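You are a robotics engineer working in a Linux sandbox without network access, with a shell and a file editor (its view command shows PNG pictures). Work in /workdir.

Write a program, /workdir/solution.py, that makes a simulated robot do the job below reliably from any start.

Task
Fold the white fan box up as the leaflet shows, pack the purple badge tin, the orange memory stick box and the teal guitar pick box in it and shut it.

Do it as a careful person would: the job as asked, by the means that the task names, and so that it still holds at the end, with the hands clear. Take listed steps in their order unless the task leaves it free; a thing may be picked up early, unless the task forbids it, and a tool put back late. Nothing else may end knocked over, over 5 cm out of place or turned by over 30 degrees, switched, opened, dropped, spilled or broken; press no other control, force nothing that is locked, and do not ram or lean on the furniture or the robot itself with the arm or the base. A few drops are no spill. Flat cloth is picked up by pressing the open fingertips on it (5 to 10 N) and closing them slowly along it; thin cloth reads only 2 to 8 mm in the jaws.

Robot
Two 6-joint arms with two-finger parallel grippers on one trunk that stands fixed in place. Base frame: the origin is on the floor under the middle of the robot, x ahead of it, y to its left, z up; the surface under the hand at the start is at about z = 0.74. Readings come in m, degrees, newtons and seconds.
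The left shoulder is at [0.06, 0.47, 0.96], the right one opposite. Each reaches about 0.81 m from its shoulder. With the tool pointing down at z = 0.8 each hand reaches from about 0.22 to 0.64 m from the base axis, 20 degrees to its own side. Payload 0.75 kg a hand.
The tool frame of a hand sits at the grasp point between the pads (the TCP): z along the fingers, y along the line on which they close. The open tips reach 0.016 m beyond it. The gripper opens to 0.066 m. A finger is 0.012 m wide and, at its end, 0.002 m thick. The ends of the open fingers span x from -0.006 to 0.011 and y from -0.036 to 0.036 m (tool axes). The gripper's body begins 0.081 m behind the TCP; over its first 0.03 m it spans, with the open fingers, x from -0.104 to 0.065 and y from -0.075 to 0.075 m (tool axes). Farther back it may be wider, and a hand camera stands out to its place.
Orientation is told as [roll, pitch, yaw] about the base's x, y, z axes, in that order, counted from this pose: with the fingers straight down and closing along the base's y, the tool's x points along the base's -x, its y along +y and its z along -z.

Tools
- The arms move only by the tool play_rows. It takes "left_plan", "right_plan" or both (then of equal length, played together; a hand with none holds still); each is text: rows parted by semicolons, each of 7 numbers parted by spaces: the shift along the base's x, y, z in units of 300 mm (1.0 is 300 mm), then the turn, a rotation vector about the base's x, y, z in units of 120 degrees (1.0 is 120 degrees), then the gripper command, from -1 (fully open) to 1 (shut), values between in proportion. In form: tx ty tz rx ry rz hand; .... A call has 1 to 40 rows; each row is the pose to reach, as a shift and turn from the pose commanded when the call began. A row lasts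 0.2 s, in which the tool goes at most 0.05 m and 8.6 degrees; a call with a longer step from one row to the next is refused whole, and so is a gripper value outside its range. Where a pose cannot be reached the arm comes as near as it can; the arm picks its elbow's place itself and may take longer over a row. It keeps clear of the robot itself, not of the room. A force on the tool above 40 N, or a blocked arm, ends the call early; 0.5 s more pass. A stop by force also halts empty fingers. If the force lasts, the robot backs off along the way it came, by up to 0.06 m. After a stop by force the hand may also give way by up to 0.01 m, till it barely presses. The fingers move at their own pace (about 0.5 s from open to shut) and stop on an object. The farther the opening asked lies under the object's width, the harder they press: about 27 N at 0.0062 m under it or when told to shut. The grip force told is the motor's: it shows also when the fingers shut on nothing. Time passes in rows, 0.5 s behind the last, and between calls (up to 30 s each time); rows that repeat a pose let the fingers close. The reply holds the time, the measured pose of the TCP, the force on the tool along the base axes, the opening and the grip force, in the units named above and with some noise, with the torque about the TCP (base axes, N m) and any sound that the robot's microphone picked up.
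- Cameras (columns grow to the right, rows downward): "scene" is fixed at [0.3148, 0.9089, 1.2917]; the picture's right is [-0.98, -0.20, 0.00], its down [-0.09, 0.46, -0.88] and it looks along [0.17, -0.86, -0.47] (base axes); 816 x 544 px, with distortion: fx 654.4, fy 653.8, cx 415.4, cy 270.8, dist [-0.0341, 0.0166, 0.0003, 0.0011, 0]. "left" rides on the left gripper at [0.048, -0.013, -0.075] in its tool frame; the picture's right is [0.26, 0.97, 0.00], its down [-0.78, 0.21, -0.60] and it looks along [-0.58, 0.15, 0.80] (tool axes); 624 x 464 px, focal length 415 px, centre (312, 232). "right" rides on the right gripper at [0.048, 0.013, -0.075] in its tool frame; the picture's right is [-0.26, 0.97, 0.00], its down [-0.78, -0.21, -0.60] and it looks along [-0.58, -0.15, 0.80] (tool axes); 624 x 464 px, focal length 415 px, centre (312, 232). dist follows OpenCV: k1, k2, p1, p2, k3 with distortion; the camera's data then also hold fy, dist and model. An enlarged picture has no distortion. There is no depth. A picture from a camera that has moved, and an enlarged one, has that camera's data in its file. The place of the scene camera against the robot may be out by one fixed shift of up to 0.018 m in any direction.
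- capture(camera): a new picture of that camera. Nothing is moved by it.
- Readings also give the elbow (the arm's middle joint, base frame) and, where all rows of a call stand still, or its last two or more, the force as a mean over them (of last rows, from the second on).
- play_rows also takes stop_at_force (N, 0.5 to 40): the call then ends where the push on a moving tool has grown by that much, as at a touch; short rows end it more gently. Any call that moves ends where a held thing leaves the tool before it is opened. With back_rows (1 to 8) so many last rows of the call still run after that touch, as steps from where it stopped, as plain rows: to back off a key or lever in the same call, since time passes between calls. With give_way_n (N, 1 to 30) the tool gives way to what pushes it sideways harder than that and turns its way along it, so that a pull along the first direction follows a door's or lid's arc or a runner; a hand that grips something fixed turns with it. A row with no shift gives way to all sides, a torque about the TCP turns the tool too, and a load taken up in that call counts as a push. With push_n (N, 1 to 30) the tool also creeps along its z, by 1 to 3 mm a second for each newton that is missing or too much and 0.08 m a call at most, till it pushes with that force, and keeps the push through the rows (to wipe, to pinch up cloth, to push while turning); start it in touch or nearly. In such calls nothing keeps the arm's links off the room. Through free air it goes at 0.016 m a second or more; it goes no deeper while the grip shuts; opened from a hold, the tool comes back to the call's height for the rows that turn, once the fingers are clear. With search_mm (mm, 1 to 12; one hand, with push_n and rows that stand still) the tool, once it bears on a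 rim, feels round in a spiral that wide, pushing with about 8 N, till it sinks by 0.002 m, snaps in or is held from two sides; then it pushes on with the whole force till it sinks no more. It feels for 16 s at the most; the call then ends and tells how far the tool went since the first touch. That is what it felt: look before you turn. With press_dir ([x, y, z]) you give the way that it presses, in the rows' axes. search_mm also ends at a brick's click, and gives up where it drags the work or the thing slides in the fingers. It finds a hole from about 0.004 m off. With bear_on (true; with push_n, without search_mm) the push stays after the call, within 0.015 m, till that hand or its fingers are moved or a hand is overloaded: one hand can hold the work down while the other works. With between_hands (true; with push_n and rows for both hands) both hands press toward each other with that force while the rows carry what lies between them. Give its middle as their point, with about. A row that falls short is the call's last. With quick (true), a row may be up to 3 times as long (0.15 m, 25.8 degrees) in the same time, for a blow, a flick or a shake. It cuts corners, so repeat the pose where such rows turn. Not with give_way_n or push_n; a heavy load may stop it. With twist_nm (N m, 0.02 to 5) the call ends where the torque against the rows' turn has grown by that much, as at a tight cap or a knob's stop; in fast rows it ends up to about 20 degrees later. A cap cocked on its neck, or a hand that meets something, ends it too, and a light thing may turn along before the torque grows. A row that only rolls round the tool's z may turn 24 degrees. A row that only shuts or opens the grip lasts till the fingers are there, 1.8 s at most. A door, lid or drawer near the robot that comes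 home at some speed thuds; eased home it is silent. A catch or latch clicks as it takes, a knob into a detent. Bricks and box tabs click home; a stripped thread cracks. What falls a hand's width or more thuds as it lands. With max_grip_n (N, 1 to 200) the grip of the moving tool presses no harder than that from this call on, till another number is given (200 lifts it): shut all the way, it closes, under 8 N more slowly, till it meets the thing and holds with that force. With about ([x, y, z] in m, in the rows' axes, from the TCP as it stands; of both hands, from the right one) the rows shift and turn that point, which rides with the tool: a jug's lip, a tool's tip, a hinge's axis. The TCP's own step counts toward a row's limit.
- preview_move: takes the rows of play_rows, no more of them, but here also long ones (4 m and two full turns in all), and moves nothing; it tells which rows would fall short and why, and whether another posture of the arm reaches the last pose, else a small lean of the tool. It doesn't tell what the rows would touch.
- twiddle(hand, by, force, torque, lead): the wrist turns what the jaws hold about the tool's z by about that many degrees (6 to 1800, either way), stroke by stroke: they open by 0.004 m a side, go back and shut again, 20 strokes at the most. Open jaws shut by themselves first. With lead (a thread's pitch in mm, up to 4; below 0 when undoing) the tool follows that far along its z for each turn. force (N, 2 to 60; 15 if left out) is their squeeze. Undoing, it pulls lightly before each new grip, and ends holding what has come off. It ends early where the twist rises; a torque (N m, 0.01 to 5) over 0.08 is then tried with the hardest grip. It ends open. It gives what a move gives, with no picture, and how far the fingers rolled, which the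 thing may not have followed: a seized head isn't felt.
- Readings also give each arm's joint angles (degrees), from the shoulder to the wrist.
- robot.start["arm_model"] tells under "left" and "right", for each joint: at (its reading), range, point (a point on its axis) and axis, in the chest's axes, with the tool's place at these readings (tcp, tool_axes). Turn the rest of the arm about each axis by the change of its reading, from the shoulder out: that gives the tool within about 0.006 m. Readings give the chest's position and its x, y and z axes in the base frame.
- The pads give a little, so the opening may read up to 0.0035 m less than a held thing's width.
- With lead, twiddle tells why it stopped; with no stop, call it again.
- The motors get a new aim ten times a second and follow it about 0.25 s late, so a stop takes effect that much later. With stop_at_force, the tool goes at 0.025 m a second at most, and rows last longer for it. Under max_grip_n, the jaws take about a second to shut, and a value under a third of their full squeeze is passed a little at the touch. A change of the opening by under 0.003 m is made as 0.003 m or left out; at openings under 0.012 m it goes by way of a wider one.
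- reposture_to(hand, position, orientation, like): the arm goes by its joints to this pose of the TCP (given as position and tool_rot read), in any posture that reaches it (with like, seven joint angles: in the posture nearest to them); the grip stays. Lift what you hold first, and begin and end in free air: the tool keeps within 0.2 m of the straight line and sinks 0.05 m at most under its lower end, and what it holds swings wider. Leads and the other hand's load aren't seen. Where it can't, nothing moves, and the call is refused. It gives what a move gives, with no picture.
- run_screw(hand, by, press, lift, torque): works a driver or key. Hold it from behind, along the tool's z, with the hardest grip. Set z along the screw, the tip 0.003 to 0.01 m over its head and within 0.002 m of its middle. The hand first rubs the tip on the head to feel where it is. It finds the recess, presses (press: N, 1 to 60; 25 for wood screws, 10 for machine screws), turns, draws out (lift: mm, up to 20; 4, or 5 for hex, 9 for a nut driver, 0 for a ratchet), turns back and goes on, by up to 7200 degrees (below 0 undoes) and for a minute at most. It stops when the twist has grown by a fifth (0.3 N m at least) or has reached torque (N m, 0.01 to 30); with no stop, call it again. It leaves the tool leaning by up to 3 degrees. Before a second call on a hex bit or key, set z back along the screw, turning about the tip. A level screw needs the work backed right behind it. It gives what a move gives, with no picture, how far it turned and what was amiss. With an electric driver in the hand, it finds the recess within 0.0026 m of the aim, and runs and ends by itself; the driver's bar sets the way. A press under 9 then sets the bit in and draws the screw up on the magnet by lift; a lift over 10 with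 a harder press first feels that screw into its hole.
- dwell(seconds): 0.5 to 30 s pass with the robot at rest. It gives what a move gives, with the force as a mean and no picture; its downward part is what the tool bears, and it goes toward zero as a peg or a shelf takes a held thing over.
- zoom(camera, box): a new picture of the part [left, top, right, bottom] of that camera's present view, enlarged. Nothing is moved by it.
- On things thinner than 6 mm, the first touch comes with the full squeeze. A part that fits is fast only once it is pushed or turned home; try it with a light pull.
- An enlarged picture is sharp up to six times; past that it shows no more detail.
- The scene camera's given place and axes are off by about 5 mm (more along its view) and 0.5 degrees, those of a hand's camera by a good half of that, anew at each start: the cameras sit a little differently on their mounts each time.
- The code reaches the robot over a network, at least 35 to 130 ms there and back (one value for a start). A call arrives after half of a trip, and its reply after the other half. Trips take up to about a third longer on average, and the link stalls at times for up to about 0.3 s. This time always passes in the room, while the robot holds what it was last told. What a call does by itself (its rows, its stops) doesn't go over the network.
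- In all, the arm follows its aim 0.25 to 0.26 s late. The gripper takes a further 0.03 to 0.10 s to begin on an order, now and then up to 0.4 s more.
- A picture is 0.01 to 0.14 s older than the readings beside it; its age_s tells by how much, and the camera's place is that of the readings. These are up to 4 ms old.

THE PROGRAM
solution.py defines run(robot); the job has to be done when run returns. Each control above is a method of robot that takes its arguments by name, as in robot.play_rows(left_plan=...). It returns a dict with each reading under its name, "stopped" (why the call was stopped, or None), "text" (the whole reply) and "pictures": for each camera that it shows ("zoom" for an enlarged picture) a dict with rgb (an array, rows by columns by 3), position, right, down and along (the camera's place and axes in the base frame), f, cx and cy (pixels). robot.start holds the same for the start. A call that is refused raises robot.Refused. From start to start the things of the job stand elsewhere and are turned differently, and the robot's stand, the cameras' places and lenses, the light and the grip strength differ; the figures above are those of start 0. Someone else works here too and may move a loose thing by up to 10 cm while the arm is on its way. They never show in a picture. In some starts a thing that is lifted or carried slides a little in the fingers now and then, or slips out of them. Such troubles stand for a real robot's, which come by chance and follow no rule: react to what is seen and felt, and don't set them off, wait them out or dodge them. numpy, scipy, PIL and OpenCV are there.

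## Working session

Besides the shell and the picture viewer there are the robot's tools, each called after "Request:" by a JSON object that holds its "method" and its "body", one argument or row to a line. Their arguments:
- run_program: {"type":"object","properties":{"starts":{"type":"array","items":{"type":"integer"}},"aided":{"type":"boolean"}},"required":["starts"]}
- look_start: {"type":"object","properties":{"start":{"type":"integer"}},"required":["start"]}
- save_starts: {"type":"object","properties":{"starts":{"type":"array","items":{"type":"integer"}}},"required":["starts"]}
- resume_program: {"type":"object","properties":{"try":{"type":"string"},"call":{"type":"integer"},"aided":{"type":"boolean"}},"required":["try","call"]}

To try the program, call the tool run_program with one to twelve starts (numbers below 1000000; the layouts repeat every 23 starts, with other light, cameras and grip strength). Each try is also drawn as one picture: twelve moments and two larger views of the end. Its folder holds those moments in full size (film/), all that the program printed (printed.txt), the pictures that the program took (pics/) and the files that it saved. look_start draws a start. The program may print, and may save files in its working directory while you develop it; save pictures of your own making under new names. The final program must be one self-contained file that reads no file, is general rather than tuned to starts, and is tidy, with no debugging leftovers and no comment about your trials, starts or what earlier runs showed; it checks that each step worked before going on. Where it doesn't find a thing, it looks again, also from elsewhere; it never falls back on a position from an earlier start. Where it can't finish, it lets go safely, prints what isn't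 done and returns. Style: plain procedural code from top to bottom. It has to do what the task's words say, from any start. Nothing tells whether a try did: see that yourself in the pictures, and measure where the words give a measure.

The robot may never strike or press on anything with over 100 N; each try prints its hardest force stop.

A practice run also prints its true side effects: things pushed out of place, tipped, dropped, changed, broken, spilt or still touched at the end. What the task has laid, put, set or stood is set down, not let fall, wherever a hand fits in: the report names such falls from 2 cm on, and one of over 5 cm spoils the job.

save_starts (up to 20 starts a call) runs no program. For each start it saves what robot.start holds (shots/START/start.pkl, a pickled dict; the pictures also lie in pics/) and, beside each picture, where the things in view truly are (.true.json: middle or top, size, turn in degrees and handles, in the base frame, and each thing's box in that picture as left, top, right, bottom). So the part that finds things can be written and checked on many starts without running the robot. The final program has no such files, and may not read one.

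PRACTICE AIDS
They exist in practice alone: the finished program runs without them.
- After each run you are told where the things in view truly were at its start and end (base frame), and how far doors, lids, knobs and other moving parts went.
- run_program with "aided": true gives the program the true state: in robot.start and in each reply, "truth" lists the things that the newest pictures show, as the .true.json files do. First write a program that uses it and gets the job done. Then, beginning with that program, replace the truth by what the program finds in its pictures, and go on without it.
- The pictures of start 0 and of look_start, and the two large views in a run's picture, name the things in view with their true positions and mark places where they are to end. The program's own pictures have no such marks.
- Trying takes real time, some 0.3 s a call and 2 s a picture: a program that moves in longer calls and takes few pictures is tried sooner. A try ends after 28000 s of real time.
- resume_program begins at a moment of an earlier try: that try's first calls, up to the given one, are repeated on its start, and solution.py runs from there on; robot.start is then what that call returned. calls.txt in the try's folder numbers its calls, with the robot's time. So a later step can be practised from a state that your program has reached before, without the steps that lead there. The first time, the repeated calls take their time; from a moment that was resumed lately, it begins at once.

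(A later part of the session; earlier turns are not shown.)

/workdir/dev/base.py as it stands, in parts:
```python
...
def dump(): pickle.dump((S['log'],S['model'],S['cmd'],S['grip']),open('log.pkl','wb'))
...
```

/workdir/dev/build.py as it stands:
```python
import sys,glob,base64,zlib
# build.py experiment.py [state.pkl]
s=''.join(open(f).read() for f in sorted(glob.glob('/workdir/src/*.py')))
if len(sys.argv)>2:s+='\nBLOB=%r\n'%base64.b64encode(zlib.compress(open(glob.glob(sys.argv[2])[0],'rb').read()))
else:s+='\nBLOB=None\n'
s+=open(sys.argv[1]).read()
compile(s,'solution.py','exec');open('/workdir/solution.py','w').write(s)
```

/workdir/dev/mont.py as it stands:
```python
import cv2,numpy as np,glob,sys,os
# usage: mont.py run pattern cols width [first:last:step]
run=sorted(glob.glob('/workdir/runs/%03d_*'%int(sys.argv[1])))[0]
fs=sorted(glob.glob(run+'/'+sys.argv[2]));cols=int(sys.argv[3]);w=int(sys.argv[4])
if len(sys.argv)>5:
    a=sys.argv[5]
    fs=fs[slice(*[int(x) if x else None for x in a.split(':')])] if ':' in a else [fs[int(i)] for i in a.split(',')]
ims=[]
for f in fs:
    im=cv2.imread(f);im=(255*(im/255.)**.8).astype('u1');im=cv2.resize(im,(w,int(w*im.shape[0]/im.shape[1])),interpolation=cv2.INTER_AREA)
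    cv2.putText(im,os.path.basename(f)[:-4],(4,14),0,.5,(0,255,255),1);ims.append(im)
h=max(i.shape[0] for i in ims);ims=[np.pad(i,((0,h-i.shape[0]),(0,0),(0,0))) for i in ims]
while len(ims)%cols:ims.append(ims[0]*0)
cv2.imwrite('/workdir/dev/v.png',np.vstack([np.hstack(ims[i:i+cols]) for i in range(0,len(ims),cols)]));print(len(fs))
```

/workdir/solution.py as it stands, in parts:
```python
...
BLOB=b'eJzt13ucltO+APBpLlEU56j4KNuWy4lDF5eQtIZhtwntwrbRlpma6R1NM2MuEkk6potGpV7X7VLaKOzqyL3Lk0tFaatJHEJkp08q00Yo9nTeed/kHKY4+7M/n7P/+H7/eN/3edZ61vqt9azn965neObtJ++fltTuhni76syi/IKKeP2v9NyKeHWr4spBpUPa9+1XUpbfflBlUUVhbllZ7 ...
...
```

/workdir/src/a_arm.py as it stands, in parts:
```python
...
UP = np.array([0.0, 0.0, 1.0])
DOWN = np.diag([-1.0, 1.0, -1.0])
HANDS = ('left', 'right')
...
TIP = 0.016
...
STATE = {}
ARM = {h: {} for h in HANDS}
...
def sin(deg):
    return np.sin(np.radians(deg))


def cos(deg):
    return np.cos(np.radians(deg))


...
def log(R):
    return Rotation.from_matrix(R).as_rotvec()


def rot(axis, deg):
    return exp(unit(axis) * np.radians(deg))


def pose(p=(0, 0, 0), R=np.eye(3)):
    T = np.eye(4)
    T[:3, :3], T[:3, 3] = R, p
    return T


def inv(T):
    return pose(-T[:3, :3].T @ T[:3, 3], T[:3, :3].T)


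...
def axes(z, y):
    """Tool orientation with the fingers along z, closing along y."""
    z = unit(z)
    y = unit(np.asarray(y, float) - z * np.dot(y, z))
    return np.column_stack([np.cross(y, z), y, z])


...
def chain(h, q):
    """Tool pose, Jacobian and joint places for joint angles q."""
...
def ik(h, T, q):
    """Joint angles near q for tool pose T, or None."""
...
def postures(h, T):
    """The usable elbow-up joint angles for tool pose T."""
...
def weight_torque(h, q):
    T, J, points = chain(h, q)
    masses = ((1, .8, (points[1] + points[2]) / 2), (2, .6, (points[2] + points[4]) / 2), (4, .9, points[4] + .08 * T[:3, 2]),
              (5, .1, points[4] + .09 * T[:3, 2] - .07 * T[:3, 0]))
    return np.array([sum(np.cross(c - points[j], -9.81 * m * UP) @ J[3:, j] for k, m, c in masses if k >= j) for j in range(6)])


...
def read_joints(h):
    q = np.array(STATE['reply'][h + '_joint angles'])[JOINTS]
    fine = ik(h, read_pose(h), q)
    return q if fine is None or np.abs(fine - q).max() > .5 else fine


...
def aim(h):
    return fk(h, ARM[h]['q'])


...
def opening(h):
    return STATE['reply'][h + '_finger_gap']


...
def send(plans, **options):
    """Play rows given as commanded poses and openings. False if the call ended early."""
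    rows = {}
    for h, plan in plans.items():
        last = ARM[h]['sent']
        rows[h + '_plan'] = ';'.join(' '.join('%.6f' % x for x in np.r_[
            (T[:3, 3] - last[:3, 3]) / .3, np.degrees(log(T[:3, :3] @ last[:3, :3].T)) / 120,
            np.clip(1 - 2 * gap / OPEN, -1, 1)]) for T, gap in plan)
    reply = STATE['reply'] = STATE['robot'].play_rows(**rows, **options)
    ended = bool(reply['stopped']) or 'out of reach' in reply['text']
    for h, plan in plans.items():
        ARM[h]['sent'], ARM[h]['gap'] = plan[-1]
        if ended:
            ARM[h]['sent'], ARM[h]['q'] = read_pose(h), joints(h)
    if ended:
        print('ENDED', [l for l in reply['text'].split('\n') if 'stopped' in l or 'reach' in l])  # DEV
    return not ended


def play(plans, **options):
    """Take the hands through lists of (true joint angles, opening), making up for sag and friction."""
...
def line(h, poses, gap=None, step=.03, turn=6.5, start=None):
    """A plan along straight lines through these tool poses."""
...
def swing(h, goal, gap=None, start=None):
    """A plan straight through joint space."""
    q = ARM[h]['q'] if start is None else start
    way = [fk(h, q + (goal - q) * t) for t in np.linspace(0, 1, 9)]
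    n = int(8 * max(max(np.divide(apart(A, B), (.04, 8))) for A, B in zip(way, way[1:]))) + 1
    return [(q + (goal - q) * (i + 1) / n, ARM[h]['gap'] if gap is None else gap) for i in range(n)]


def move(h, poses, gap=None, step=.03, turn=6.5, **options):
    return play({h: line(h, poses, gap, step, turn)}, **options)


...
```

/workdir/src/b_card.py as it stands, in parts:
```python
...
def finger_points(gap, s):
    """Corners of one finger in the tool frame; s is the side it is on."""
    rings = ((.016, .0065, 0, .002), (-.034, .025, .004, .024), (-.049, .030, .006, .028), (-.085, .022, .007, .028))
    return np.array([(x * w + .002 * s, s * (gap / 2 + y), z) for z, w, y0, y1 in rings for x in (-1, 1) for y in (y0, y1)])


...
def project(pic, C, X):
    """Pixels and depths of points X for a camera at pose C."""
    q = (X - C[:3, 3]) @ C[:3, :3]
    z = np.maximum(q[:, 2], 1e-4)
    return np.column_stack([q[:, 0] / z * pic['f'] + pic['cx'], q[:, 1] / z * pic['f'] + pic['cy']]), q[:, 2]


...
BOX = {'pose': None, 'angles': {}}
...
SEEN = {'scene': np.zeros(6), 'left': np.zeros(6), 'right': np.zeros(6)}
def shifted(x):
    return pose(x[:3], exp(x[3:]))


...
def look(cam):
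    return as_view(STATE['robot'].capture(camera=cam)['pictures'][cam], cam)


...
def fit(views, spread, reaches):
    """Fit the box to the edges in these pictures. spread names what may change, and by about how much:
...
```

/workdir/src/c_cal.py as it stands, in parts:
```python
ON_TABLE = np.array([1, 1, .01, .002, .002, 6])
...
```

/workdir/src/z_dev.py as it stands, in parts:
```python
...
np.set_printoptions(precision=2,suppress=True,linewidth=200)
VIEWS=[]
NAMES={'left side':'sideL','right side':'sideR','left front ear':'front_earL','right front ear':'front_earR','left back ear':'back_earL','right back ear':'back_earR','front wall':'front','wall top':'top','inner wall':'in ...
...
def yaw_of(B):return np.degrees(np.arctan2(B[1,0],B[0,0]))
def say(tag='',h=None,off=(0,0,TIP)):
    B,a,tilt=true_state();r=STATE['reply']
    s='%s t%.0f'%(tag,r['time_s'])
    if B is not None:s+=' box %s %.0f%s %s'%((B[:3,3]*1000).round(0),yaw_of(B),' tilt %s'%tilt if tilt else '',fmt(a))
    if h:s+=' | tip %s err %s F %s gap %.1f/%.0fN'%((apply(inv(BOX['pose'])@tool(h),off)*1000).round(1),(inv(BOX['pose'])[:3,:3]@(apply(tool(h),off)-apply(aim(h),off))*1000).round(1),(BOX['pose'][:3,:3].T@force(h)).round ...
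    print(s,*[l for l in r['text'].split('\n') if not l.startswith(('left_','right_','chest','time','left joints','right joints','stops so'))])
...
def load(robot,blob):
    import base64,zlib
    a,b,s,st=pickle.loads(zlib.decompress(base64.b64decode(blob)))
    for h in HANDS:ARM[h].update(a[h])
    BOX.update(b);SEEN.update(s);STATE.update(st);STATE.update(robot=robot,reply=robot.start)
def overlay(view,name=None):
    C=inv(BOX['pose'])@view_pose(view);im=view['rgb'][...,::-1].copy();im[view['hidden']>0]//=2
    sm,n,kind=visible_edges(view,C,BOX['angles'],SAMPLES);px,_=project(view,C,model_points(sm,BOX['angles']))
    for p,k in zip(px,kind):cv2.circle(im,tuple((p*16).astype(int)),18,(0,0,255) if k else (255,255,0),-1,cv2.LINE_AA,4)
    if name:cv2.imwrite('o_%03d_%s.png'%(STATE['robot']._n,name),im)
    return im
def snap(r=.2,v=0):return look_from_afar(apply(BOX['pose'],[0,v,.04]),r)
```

```bash
cd /workdir && cat > dev/lib.py <<'E'
import glob,sys,json
exec(''.join(open(f).read() for f in sorted(glob.glob('/workdir/src/*.py'))))
def load_views(run):
    v,a,s,b=pickle.load(open(glob.glob('/workdir/runs/%s_*/views.pkl'%run)[0] if '/' not in run else run,'rb'))
    for h in HANDS:ARM[h].update(a[h])
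    SEEN.update(s);BOX.update(b)
    for w in v:w[0]['hidden']=w[0]['hidden'].astype('f4')
    return v
E
cat > dev/t1.py <<'E'
exec(open('/workdir/dev/lib.py').read())
V=load_views('009')
out=[]
for h in HANDS:
    vs=[v[0] for v in V if v[0]['camera']==h]
    im=np.max([v['rgb'] for v in vs],0)[...,::-1].copy()
    im=(255*(im/255.)**.6).astype('u1')
    M=vs[0]['mount']@shifted(SEEN[h]);print(h,vs[0]['mount'][:3,3],M[:3,3],vs[0]['f'])
    row=[]
    for s in (-1,1):
        X=np.array([(x+.002*s,s*(.033+y),.016) for x,y in ((-.006,0),(.006,0),(.006,.002),(-.006,.002))]+[(0,s*.033,.016),(0,s*.033,0)])
        px,_=project(vs[0],M,X);p0,_=project(vs[0],vs[0]['mount'],X);c=px[:4].mean(0).astype(int)
        crop=cv2.resize(im[c[1]-50:c[1]+50,c[0]-50:c[0]+50],None,fx=6,fy=6,interpolation=cv2.INTER_CUBIC)
        for P,col in ((px,(0,0,255)),(p0,(255,255,0))):
            q=((P-c+50.5)*6).astype(int);cv2.polylines(crop,[q[:4]],True,col,1);cv2.line(crop,tuple(q[4]),tuple(q[5]),col,1)
        row.append(crop)
    out.append(np.hstack(row))
cv2.imwrite('dev/v.png',np.vstack(out))
E
python3 dev/t1.py
```

```text
left [ 0.05 -0.01 -0.07] [ 0.04 -0.01 -0.07] 414.9
right [ 0.05  0.01 -0.07] [ 0.05  0.01 -0.07] 414.9
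```

View /workdir/dev/v.png

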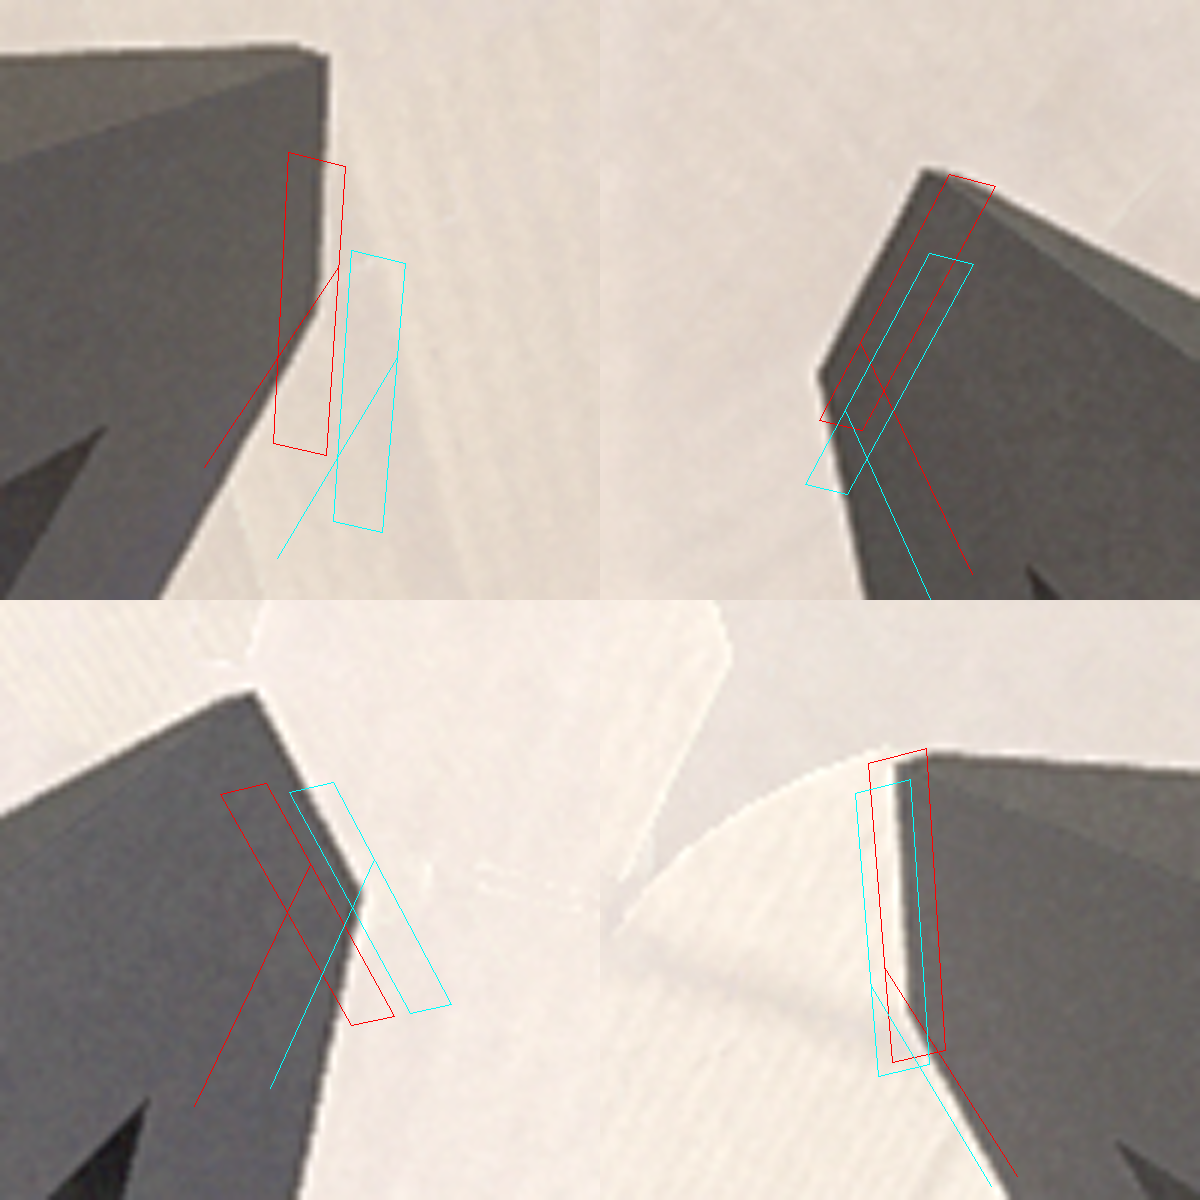

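```bash
cd /workdir && sed -i 's/(x \* w + .002 \* s, s/(x * w + .0025 - .002 * s, s/' src/b_card.py && cat > dev/e6.py <<'E'
def run(robot):
    load(robot,BLOB)
    h='left'
    def relook(tag):
        B=BOX['pose'];v=look(h);r=fit([v],{'box':ON_TABLE*.004},(10,6,3,2,1));overlay(v,tag)
        print(tag,'box moved',(inv(B)@BOX['pose'])[:3,3]*1000,'to',BOX['pose'][:3,3]*1000,yaw_of(BOX['pose']),r['share'],r['doubt']['box']*1000)
    def T(gap,tilt,z,u=-.074,v=0):
        R=rot([0,1,0],tilt)@axes(-UP,[-1,0,0])
        return BOX['pose']@pose(np.array([u,v,z])-R@[0,-gap/2,TIP],R)
    off=lambda:(0,-opening(h)/2,TIP)
    move(h,[T(.066,-2.5,.08)],.066);relook('a');move(h,[T(.066,-2.5,.03)]);relook('b');move(h,[T(.066,-2.5,.008)],step=.01);relook('c');say('hover',h,off())
    move(h,[T(.066,-2.5,-.002)],step=.004);relook('d');say('press',h,off())
    move(h,[T(.059,-2.5,-.002)]*3,.04,max_grip_n=13);relook('e');say('close',h,off())
    for th in (10,20,30,40,55,70,85):
        e=np.array([.0135+.045*cos(th),.045*sin(th)]);g=np.linalg.norm(e);t=np.degrees(np.arctan2(e[1],e[0]))
        move(h,[T(g,min(t,40)-2.5,-.001)],g-.012,turn=3);say('th%d'%th,h,off());look(h)
    move(h,[pose([0,0,.012])@aim(h)],.066);say('open',h,off())
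    move(h,[pose([0,0,.06])@aim(h)]);say('up',h,off());snap(.15)
    STATE['reply']=robot.dwell(seconds=5);say('later')
E
python3 dev/build.py dev/e6.py 'runs/009_*/state.pkl'
```

```text
(no output)
```

Request:
{"method": "resume_program", "body": {
  "try": "009_start19",
  "call": 38,
  "aided": true
}}

```text
start 19: the program ran to its end; ended at 106 s after 28 calls; force stops 0; side effects: none; picture: runs/013_start19/film.png
truly, at the start (base frame, m): white fan box middle [0.355, 0.093, 0.741], turned -80.0 degrees; purple badge tin middle [0.318, -0.175, 0.758], turned -101.0 degrees; white fan box inside top [0.357, 0.094, 0.743], turned -80.0 degrees; orange memory stick box middle [0.382, -0.223, 0.757], turned -120.0 degrees; teal guitar pick box middle [0.46, -0.239, 0.757], turned -104.0 degrees; white fan box front wall middle [0.265, 0.078, 0.741], turned to -0.0 degrees (shut 90.0, open 0.0); white fan box left side middle [0.337, 0.201, 0.741], turned to 0.0 degrees (shut 90.0, open 0.0); white fan box back wall middle [0.446, 0.109, 0.741], turned to -0.0 degrees (shut 90.0, open 0.0); white fan box wall top middle [0.239, 0.074, 0.741], turned to -0.0 degrees (shut 90.0, open 0.0); white fan box left front ear middle [0.244, 0.185, 0.741], turned to -0.0 degrees (shut 90.0, open 0.0); white fan box right side middle [0.373, -0.014, 0.741], turned to 0.0 degrees (shut 90.0, open 0.0); white fan box inner wall middle [0.214, 0.069, 0.741], turned to -0.0 degrees (shut 90.0, open 0.0); white fan box left back ear middle [0.427, 0.216, 0.741], turned to 0.0 degrees (shut 90.0, open 0.0); brown goods board middle [0.386, -0.214, 0.744], turned -113.0 degrees; white fan box right front ear middle [0.28, -0.03, 0.741], turned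 to -0.0 degrees (shut 90.0, open 0.0); white fan box right back ear middle [0.463, 0.001, 0.741], turned to 0.0 degrees (shut 90.0, open 0.0)
truly, at the end (base frame, m): white fan box middle [0.365, 0.074, 0.742], turned -81.0 degrees; purple badge tin middle [0.318, -0.175, 0.758], turned -101.0 degrees; white fan box inside top [0.366, 0.075, 0.743], turned -81.0 degrees; orange memory stick box middle [0.382, -0.223, 0.757], turned -120.0 degrees; teal guitar pick box middle [0.46, -0.239, 0.757], turned -104.0 degrees; white fan box left side middle [0.347, 0.182, 0.743], turned to 2.8 degrees (shut 90.0, open 0.0); white fan box left front ear middle [0.254, 0.166, 0.743], turned to 0.0 degrees (shut 90.0, open 0.0); white fan box left back ear middle [0.437, 0.197, 0.743], turned to 0.0 degrees (shut 90.0, open 0.0); white fan box front wall middle [0.274, 0.059, 0.742], turned to 0.1 degrees (shut 90.0, open 0.0); white fan box back wall middle [0.455, 0.089, 0.741], turned to -0.0 degrees (shut 90.0, open 0.0); white fan box wall top middle [0.249, 0.055, 0.742], turned to -0.0 degrees (shut 90.0, open 0.0); white fan box inner wall middle [0.224, 0.051, 0.742], turned to -0.0 degrees (shut 90.0, open 0.0); white fan box left lid wing middle [0.527, 0.202, 0.742], turned to 0.0 degrees (shut 90.0, open 0.0); white fan box right side middle [0.383, -0.033, 0.742], turned to 0.0 degrees (shut 90.0, open 0.0); white fan box lid middle [0.541, 0.104, 0.741], turned to 0.0 degrees (shut 90.0, open 0.0); white fan box right front ear middle [0.29, -0.049, 0.742], turned to 0.0 degrees (shut 90.0, open 0.0)
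truly, parts that move: white fan box front wall turns from 90 (shut) to 0 (open) degrees: -0 at the start, -0 to 0.1 on the way, 0.1 at the end; white fan box left side turns from 90 (shut) to 0 (open) degrees: 0 at the start, 0 to 9.6 on the way, 2.8 at the end; white fan box back wall turns from 90 (shut) to 0 (open) degrees: -0 at the start, -0 to -0 on the way, -0 at the end; white fan box wall top turns from 90 (shut) to 0 (open) degrees: -0 at the start, -0 to -0 on the way, -0 at the end; white fan box left front ear turns from 90 (shut) to 0 (open) degrees: -0 at the start, -0 to -0 on the way, 0 at the end; white fan box right side turns from 90 (shut) to 0 (open) degrees: 0 at the start, 0 to 0 on the way, 0 at the end; white fan box inner wall turns from 90 (shut) to 0 (open) degrees: -0 at the start, -0 to -0 on the way, -0 at the end; white fan box left back ear turns from 90 (shut) to 0 (open) degrees: 0 at the start, 0 to 0 on the way, 0 at the end
a box moved [-4.03 -1.1  -0.  ] to [353.47  98.57 739.5 ] -79.99272183373803 0.9934640522875817 [0.79 0.89 0.04 0.01 0.01 2.7 ]
b box moved [-0.28 -0.1  -0.  ] to [353.32  98.83 739.5 ] -80.02472572093104 1.0 [0.76 1.01 0.04 0.01 0.01 2.75]
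c box moved [-0.14 -0.47 -0.  ] to [352.84  98.89 739.5 ] -80.01064510758974 1.0 [0.75 1.06 0.04 0.01 0.01 3.03]
hover t84 box [355.  93. 740.] -80  | tip [-76.5  -3.2   5.8] err [-2.6 -3.7 -2.2] F [-1. -1.  3.] gap 66.0/0N
d box moved [ 2.6   1.43 -0.  ] to [354.69  96.58 739.5 ] -80.11036391536278 1.0 [0.75 1.08 0.04 0.01 0.01 3.01]
press t86 box [357.  91. 740.] -80  | tip [-76.8  -2.8   3.2] err [-0.2 -1.3  5.2] F [-10.  -7.  28.] gap 66.0/0N
e box moved [ 4.04  2.63 -0.  ] to [357.98  93.05 739.49] -80.52315730849749 0.9876543209876543 [0.75 1.06 0.04 0.01 0.01 2.98]
close t87 box [360.  88. 740.] -81  | tip [-76.9  -2.8   3.1] err [3.3 0.4 5.2] F [-10.  -7.  22.] gap 54.7/13N
th10 t89 box [362.  85. 740.] -81 sL=10 | tip [-74.8  -0.5   3.5] err [ 1.8 -0.5  4.3] F [-9. -6. 16.] gap 53.1/12N
th20 t91 box [362.  84. 740.] -81 sL=3 | tip [-79.    0.1   3.7] err [0.8 0.1 3.3] F [-3. -2. 10.] gap 45.8/0N
th30 t92 box [362.  84. 740.] -81 sL=3 | tip [-78.9   0.1   3.8] err [0.7 0.1 2.7] F [-8. -4. 13.] gap 45.3/0N
th40 t94 box [362.  83. 740.] -81 sL=3 | tip [-78.8   0.3   4.1] err [-0.1  0.3  2.5] F [-10.  -3.  10.] gap 45.3/0N
th55 t95 box [362.  84. 740.] -81 sL=3 | tip [-79.5   0.4   4.1] err [-0.6  0.4  1.3] F [-8. -3.  9.] gap 41.6/0N
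th70 t97 box [362.  84. 740.] -81 sL=3 | tip [-79.7   0.6   4.4] err [-0.2  0.6  1.2] F [-4. -2.  9.] gap 37.3/0N
th85 t98 box [363.  83. 740.] -81 sL=3 | tip [-79.1   1.1   4.2] err [-0.7  1.1  1.9] F [-12.  -5.  12.] gap 37.0/0N
open t99 box [365.  75. 740.] -81 sL=3 | tip [-69.2  -0.1   5. ] err [-2.3 -0.1 -0.5] F [ 9.  6. -2.] gap 66.0/0N
up t100 box [365.  74. 740.] -81 sL=3 | tip [-65.6  -1.3  62.2] err [ 1.3 -1.2 -3.3] F [-1. -0. -4.] gap 66.0/0N
later t106 box [365.  74. 740.] -81 sL=3
```

```bash
cd /workdir && ls runs/013_start19/pics/*.png | tr '\n' ' '; python3 dev/mont.py 013 'pics/*left*.png' 3 624 -9:-3:1
```

```text
runs/013_start19/pics/051_zoom.png runs/013_start19/pics/053_left.png runs/013_start19/pics/055_left.png runs/013_start19/pics/058_left.png runs/013_start19/pics/060_left.png runs/013_start19/pics/062_left.png runs/013_start19/pics/064_left.png runs/013_start19/pics/067_left.png runs/013_start19/pics/069_left.png runs/013_start19/pics/071_left.png runs/013_start19/pics/074_left.png runs/013_start19/pics/076_left.png runs/013_start19/pics/078_left.png runs/013_start19/pics/081_zoom.png 6
```

View /workdir/dev/v.png

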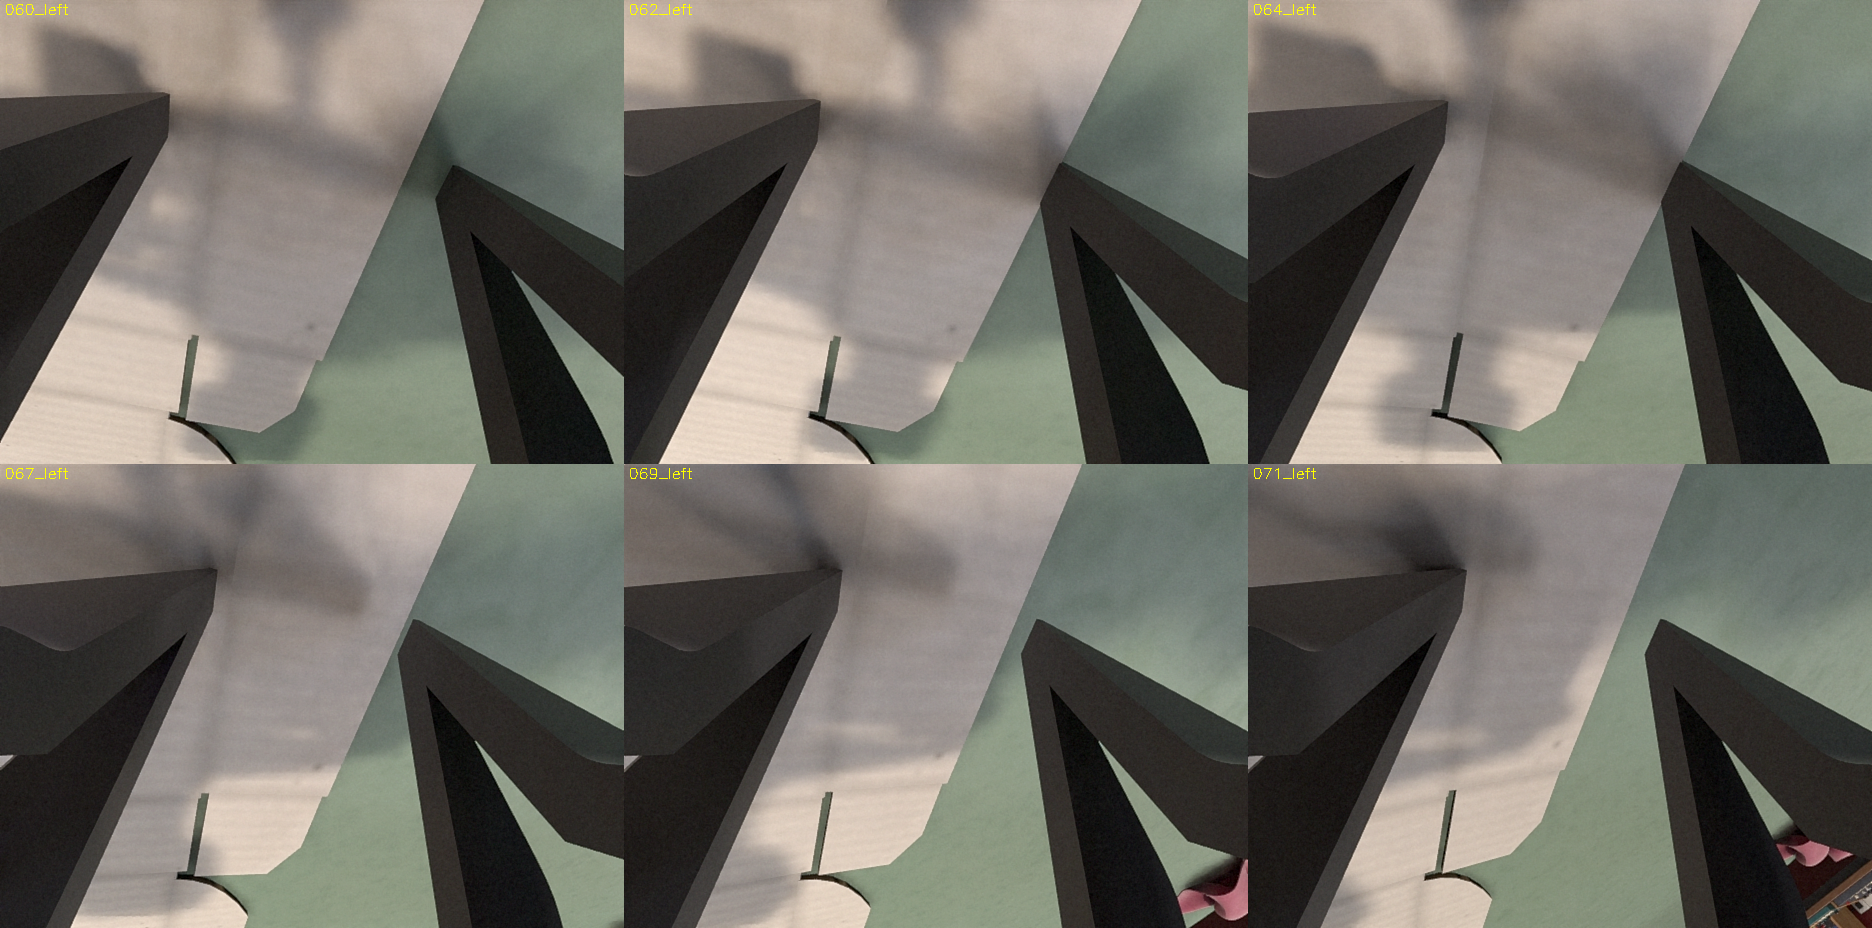

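```bash
cd /workdir && python3 - <<'E'
s=open('src/a_arm.py').read()
s=s.replace("""    if ended:
        print('ENDED'""","""    LOG.extend((h, ARM[h]['sent'], read_joints(h), reply[h + '_ft_force'], reply[h + '_wrist_torque']) for h in plans if not ended)  # DEV
    if ended:  # DEV
        print('ENDED'""")
open('src/a_arm.py','w').write(s)
s=open('src/z_dev.py').read()
s=s.replace("VIEWS=[]","VIEWS=[];LOG=[]\ndef save_log():pickle.dump((LOG,ARM),open('log.pkl','wb'))")
open('src/z_dev.py','w').write(s)
E
cat > dev/e6.py <<'E'
def run(robot):
    load(robot,BLOB)
    h='left'
    def relook(tag):
        v=look(h);r=fit([v],{'box':ON_TABLE*.006},(20,12,6,3,2,1))
    def T(gap,tilt,z,u=-.074,v=0):
        R=rot([0,1,0],tilt)@axes(-UP,[-1,0,0])
        return BOX['pose']@pose(np.array([u,v,z])-R@[0,-gap/2,TIP],R)
    off=lambda:(0,-opening(h)/2,TIP)
    move(h,[T(.066,-3,.08)],.066);relook('a');move(h,[T(.066,-3,.008)],step=.02);relook('c');say('hover',h,off())
    move(h,[T(.066,-3,-.002)],step=.004);relook('d');say('press',h,off())
    move(h,[T(.059,-3,-.002)]*3,.04,max_grip_n=11);relook('e');say('close',h,off())
    for th in (10,20,30,40,55,70,85):
        e=np.array([.0135+.045*cos(th),.045*sin(th)]);g=np.linalg.norm(e);t=np.degrees(np.arctan2(e[1],e[0]))
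        move(h,[T(g,min(t,40)-3,-.005)],g-.012,turn=3);say('th%d'%th,h,off());look(h)
    move(h,[pose([0,0,.02])@aim(h)],.066);say('open',h,off())
    move(h,[pose([0,0,.06])@aim(h)]);say('up',h,off());snap(.15)
    STATE['reply']=robot.dwell(seconds=5);say('later')
    rng=np.random.default_rng(0);q0=postures(h,pose([.35,.3,.95],DOWN))[0]
    for i in range(30):play({h:swing(h,q0+rng.uniform(-1,1,6)*[15,10,12,40,25,60])})
    save_log()
E
python3 dev/build.py dev/e6.py 'runs/009_*/state.pkl'
```

```text
(no output)
```

Request:
{"method": "resume_program", "body": {
  "try": "009_start19",
  "call": 38,
  "aided": true
}}

```text
start 19: the program ran to its end; ended at 181 s after 56 calls; force stops 0; side effects: none; picture: runs/014_start19/film.png
truly, at the start (base frame, m): white fan box middle [0.355, 0.093, 0.741], turned -80.0 degrees; purple badge tin middle [0.318, -0.175, 0.758], turned -101.0 degrees; white fan box inside top [0.357, 0.094, 0.743], turned -80.0 degrees; orange memory stick box middle [0.382, -0.223, 0.757], turned -120.0 degrees; teal guitar pick box middle [0.46, -0.239, 0.757], turned -104.0 degrees; white fan box front wall middle [0.265, 0.078, 0.741], turned to -0.0 degrees (shut 90.0, open 0.0); white fan box left side middle [0.337, 0.201, 0.741], turned to 0.0 degrees (shut 90.0, open 0.0); white fan box back wall middle [0.446, 0.109, 0.741], turned to -0.0 degrees (shut 90.0, open 0.0); white fan box wall top middle [0.239, 0.074, 0.741], turned to -0.0 degrees (shut 90.0, open 0.0); white fan box left front ear middle [0.244, 0.185, 0.741], turned to -0.0 degrees (shut 90.0, open 0.0); white fan box right side middle [0.373, -0.014, 0.741], turned to 0.0 degrees (shut 90.0, open 0.0); white fan box inner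 wall middle [0.214, 0.069, 0.741], turned to -0.0 degrees (shut 90.0, open 0.0); white fan box left back ear middle [0.427, 0.216, 0.741], turned to 0.0 degrees (shut 90.0, open 0.0); brown goods board middle [0.386, -0.214, 0.744], turned -113.0 degrees; white fan box right front ear middle [0.28, -0.03, 0.741], turned to -0.0 degrees (shut 90.0, open 0.0); white fan box right back ear middle [0.463, 0.001, 0.741], turned to 0.0 degrees (shut 90.0, open 0.0)
truly, at the end (base frame, m): white fan box middle [0.366, 0.071, 0.742], turned -80.0 degrees; purple badge tin middle [0.318, -0.175, 0.758], turned -101.0 degrees; white fan box inside top [0.368, 0.071, 0.743], turned -80.0 degrees; orange memory stick box middle [0.382, -0.223, 0.757], turned -120.0 degrees; teal guitar pick box middle [0.46, -0.239, 0.757], turned -104.0 degrees; white fan box left front ear middle [0.255, 0.162, 0.748], turned to 0.0 degrees (shut 90.0, open 0.0); white fan box left side middle [0.348, 0.178, 0.748], turned to 15.7 degrees (shut 90.0, open 0.0); white fan box inner wall middle [0.225, 0.047, 0.742], turned to -0.0 degrees (shut 90.0, open 0.0); white fan box wall top middle [0.251, 0.051, 0.742], turned to -0.0 degrees (shut 90.0, open 0.0); white fan box front wall middle [0.276, 0.055, 0.742], turned to 0.1 degrees (shut 90.0, open 0.0); white fan box left back ear middle [0.438, 0.193, 0.748], turned to 0.0 degrees (shut 90.0, open 0.0); brown goods board middle [0.386, -0.214, 0.744], turned -113.0 degrees; white fan box right front ear middle [0.292, -0.052, 0.742], turned to 0.0 degrees (shut 90.0, open 0.0); white fan box back wall middle [0.457, 0.087, 0.742], turned to 0.0 degrees (shut 90.0, open 0.0); white fan box right side middle [0.385, -0.036, 0.742], turned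 to 0.0 degrees (shut 90.0, open 0.0); white fan box left lid wing middle [0.528, 0.199, 0.742], turned to 0.0 degrees (shut 90.0, open 0.0)
truly, parts that move: white fan box front wall turns from 90 (shut) to 0 (open) degrees: -0 at the start, -0 to 0.1 on the way, 0.1 at the end; white fan box left side turns from 90 (shut) to 0 (open) degrees: 0 at the start, 0 to 40.4 on the way, 15.7 at the end; white fan box back wall turns from 90 (shut) to 0 (open) degrees: -0 at the start, -0 to -0 on the way, 0 at the end; white fan box wall top turns from 90 (shut) to 0 (open) degrees: -0 at the start, -0 to -0 on the way, -0 at the end; white fan box left front ear turns from 90 (shut) to 0 (open) degrees: -0 at the start, -0 to -0 on the way, 0 at the end; white fan box right side turns from 90 (shut) to 0 (open) degrees: 0 at the start, 0 to 0 on the way, 0 at the end; white fan box inner wall turns from 90 (shut) to 0 (open) degrees: -0 at the start, -0 to -0 on the way, -0 at the end; white fan box left back ear turns from 90 (shut) to 0 (open) degrees: 0 at the start, 0 to 0 on the way, 0 at the end
hover t83 box [355.  93. 740.] -80  | tip [-74.7  -0.8   6.4] err [-0.9 -1.2 -1.6] F [2. 1. 4.] gap 66.0/0N
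press t85 box [355.  93. 740.] -80  | tip [-76.2  -1.2   3.2] err [-1.9 -0.9  5.2] F [-7. -4. 30.] gap 66.0/0N
close t86 box [357.  92. 740.] -80  | tip [-76.5  -0.9   3.2] err [-0.2  0.7  5.2] F [-14. -10.  27.] gap 57.5/8N
th10 t88 box [359.  89. 740.] -81 sL=9 | tip [-74.7   1.7   3.3] err [1.8 1.7 8.1] F [-12.  -6.  22.] gap 53.4/10N
th20 t90 box [359.  89. 740.] -81 sL=18 | tip [-74.4   1.8   3.4] err [2.  1.8 7.9] F [-11.  -6.  21.] gap 52.9/10N
th30 t92 box [359.  89. 740.] -81 sL=28 | tip [-74.3   1.9   3.7] err [2.  1.9 7.8] F [-9. -4. 19.] gap 52.2/9N
th40 t94 box [359.  89. 740.] -81 sL=36 | tip [-77.1   2.3   4.1] err [0.3 2.3 7.3] F [-5. -1. 16.] gap 48.3/7N
th55 t96 box [360.  86. 740.] -81 sL=40 | tip [-81.    3.3   4.4] err [-2.6  3.3  6.1] F [-8. -3. 18.] gap 42.8/6N
ENDED ['stopped in row 1 (left hand): the held thing left the tool; the commanded pose is now the measured one']
th70 t97 box [360.  86. 740.] -81 sL=16 | tip [-81.7   3.3   3.9] err [0. 0. 0.] F [1. 0. 4.] gap 38.4/0N stopped in row 1 (left hand): the held thing left the tool; the commanded pose is now the measured one
th85 t99 box [362.  82. 740.] -80 sL=16 | tip [-75.6   4.    4.5] err [3.9 4.  5.4] F [-2. -0.  4.] gap 34.5/0N
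open t100 box [366.  71. 740.] -80 sL=16 | tip [-63.9   2.1  14.4] err [3.1 2.1 4.6] F [ 9.  5. -4.] gap 65.5/0N
up t101 box [366.  71. 740.] -80 sL=16 | tip [-62.5   2.1  73.3] err [4.6 2.1 3.5] F [ 0.  0. -5.] gap 65.5/0N
later t107 box [366.  71. 740.] -80 sL=16
```

```bash
cd /workdir && cat > dev/t2.py <<'E'
exec(open('/workdir/dev/lib.py').read())
L,a=pickle.load(open('runs/014_start19/log.pkl','rb'))
for h in HANDS:ARM[h].update(a[h])
D=[];TA=[];G=[];Q=[]
for h,S,q,F,M in L:
    qc=ik(h,S,q);T,J,_=chain(h,q)
    D.append(qc-q);TA.append(-J.T@np.r_[F,M]);G.append(weight_torque(h,q));Q.append(q)
D,TA,G,Q=map(np.array,(D,TA,G,Q))
for j in range(6):
    A=np.column_stack([TA[:,j],G[:,j],np.ones(len(D))]);c=np.linalg.lstsq(A,D[:,j],rcond=None)[0]
    print(j,'deg/Nm, grav, const',c.round(3),'res',(A@c-D[:,j]).std().round(3),'std',D[:,j].std().round(3),'tau free',np.percentile(TA[-30:,j],[0,15,30,70,85,100]).round(2))
print(ARM['left']['range'],ARM['left']['point'],ARM['left']['axis'],ARM['left']['at'],Q[2])
print(np.hstack([D,TA])[:16])
E
python3 dev/t2.py
```

```text
0 deg/Nm, grav, const [0.3 0.  0.1] res 0.39 std 0.409 tau free [-0.86 -0.55 -0.3   0.24  0.39  0.88]
1 deg/Nm, grav, const [ 0.24 -0.01 -0.5 ] res 0.681 std 0.903 tau free [-1.53 -1.   -0.37  0.15  0.68  0.88]
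2 deg/Nm, grav, const [ 0.38  0.68 -1.78] res 0.543 std 0.803 tau free [-2.19 -2.06 -0.95  1.32  1.89  2.26]
3 deg/Nm, grav, const [ 0.47 -1.06 -0.41] res 0.648 std 0.706 tau free [-0.43 -0.15 -0.06  0.19  0.33  0.56]
4 deg/Nm, grav, const [ 0.04  0.06 -0.47] res 0.642 std 0.644 tau free [-1.56 -1.16 -0.09  0.76  1.32  1.63]
5 deg/Nm, grav, const [  1.37 -15.47  -0.13] res 0.672 std 0.773 tau free [-0.05 -0.03 -0.02  0.02  0.04  0.06]
[[-175.  175.]
 [-104.   70.]
 [   2.  178.]
 [-175.  175.]
 [-105.  126.]
 [-175.  175.]] [[ 0.06  0.47 -0.05]
 [ 0.06  0.47  0.  ]
 [ 0.16  0.34  0.26]
 [ 0.28  0.19  0.23]
 [ 0.34  0.11  0.22]
 [ 0.34  0.11  0.11]] [[ 0.    0.   -1.  ]
 [ 0.79  0.61  0.  ]
 [ 0.79  0.61  0.  ]
 [-0.6   0.79  0.15]
 [ 0.79  0.61  0.  ]
 [ 0.01 -0.01  1.  ]] [52.63 20.27 78.49 -0.02 82.18 52.44] [ 42.33  28.   115.05   7.21  33.78  51.47]
[[-0.03 -0.26 -0.95 -0.09  0.    0.17 -0.07 -0.03 -1.78  0.15 -1.21  0.05]
 [-0.18 -0.17  0.05  0.05 -0.29  0.11 -0.17  1.9   1.75 -0.1   0.31  0.  ]
 [ 0.14  0.93 -0.29  0.03 -1.41 -0.17  0.34  8.34  0.66  0.33 -2.61 -0.09]
 [ 0.16  0.78 -0.53  0.15 -1.21 -0.81 -0.24  5.92  1.06 -0.32 -0.96 -0.07]
 [ 0.18  1.   -0.35 -0.03 -0.75  0.37  0.57  6.5  -0.98 -0.02 -2.25  0.08]
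 [ 0.23  1.02 -0.54 -0.13 -0.31  0.66  0.14  6.33 -0.82 -0.08 -2.5   0.13]
 [ 0.13  0.87 -0.4   0.13 -0.47  0.56  0.32  6.16 -0.16  0.14 -2.4   0.17]
 [ 0.28  0.62 -0.28  0.14 -0.81  0.5   0.7   5.59  0.88  0.5  -1.98  0.06]
 [ 0.59  0.17 -0.09  0.18 -1.28  0.61  0.67  5.34 -0.61  0.45 -3.35  0.12]
 [ 0.53  0.36  0.15  0.06 -0.5   0.23  0.22  1.15 -0.25  0.24 -1.01  0.04]
 [ 0.26 -1.26  0.54 -0.16  0.08 -0.07 -0.14 -0.07  2.67  0.2   2.    0.04]
 [ 0.06 -1.34 -0.14 -0.29  0.56 -0.16  0.01 -1.69 -0.47 -0.13  0.74  0.02]
 [-0.5  -1.52  1.06 -0.47 -0.13  0.04 -0.86 -0.36  1.66  0.06  1.16 -0.02]
 [ 0.42 -0.53  1.39 -0.46 -0.99 -0.78 -0.18  0.78  0.86 -0.36  0.21 -0.  ]
 [ 0.73 -0.85  1.76 -1.16 -0.52  1.18 -0.3  -0.13  1.89  0.18  1.38 -0.01]
 [ 0.06  0.01  0.12 -1.07 -0.11  0.84  0.88 -0.32 -2.19 -0.19 -1.56 -0.01]]
```

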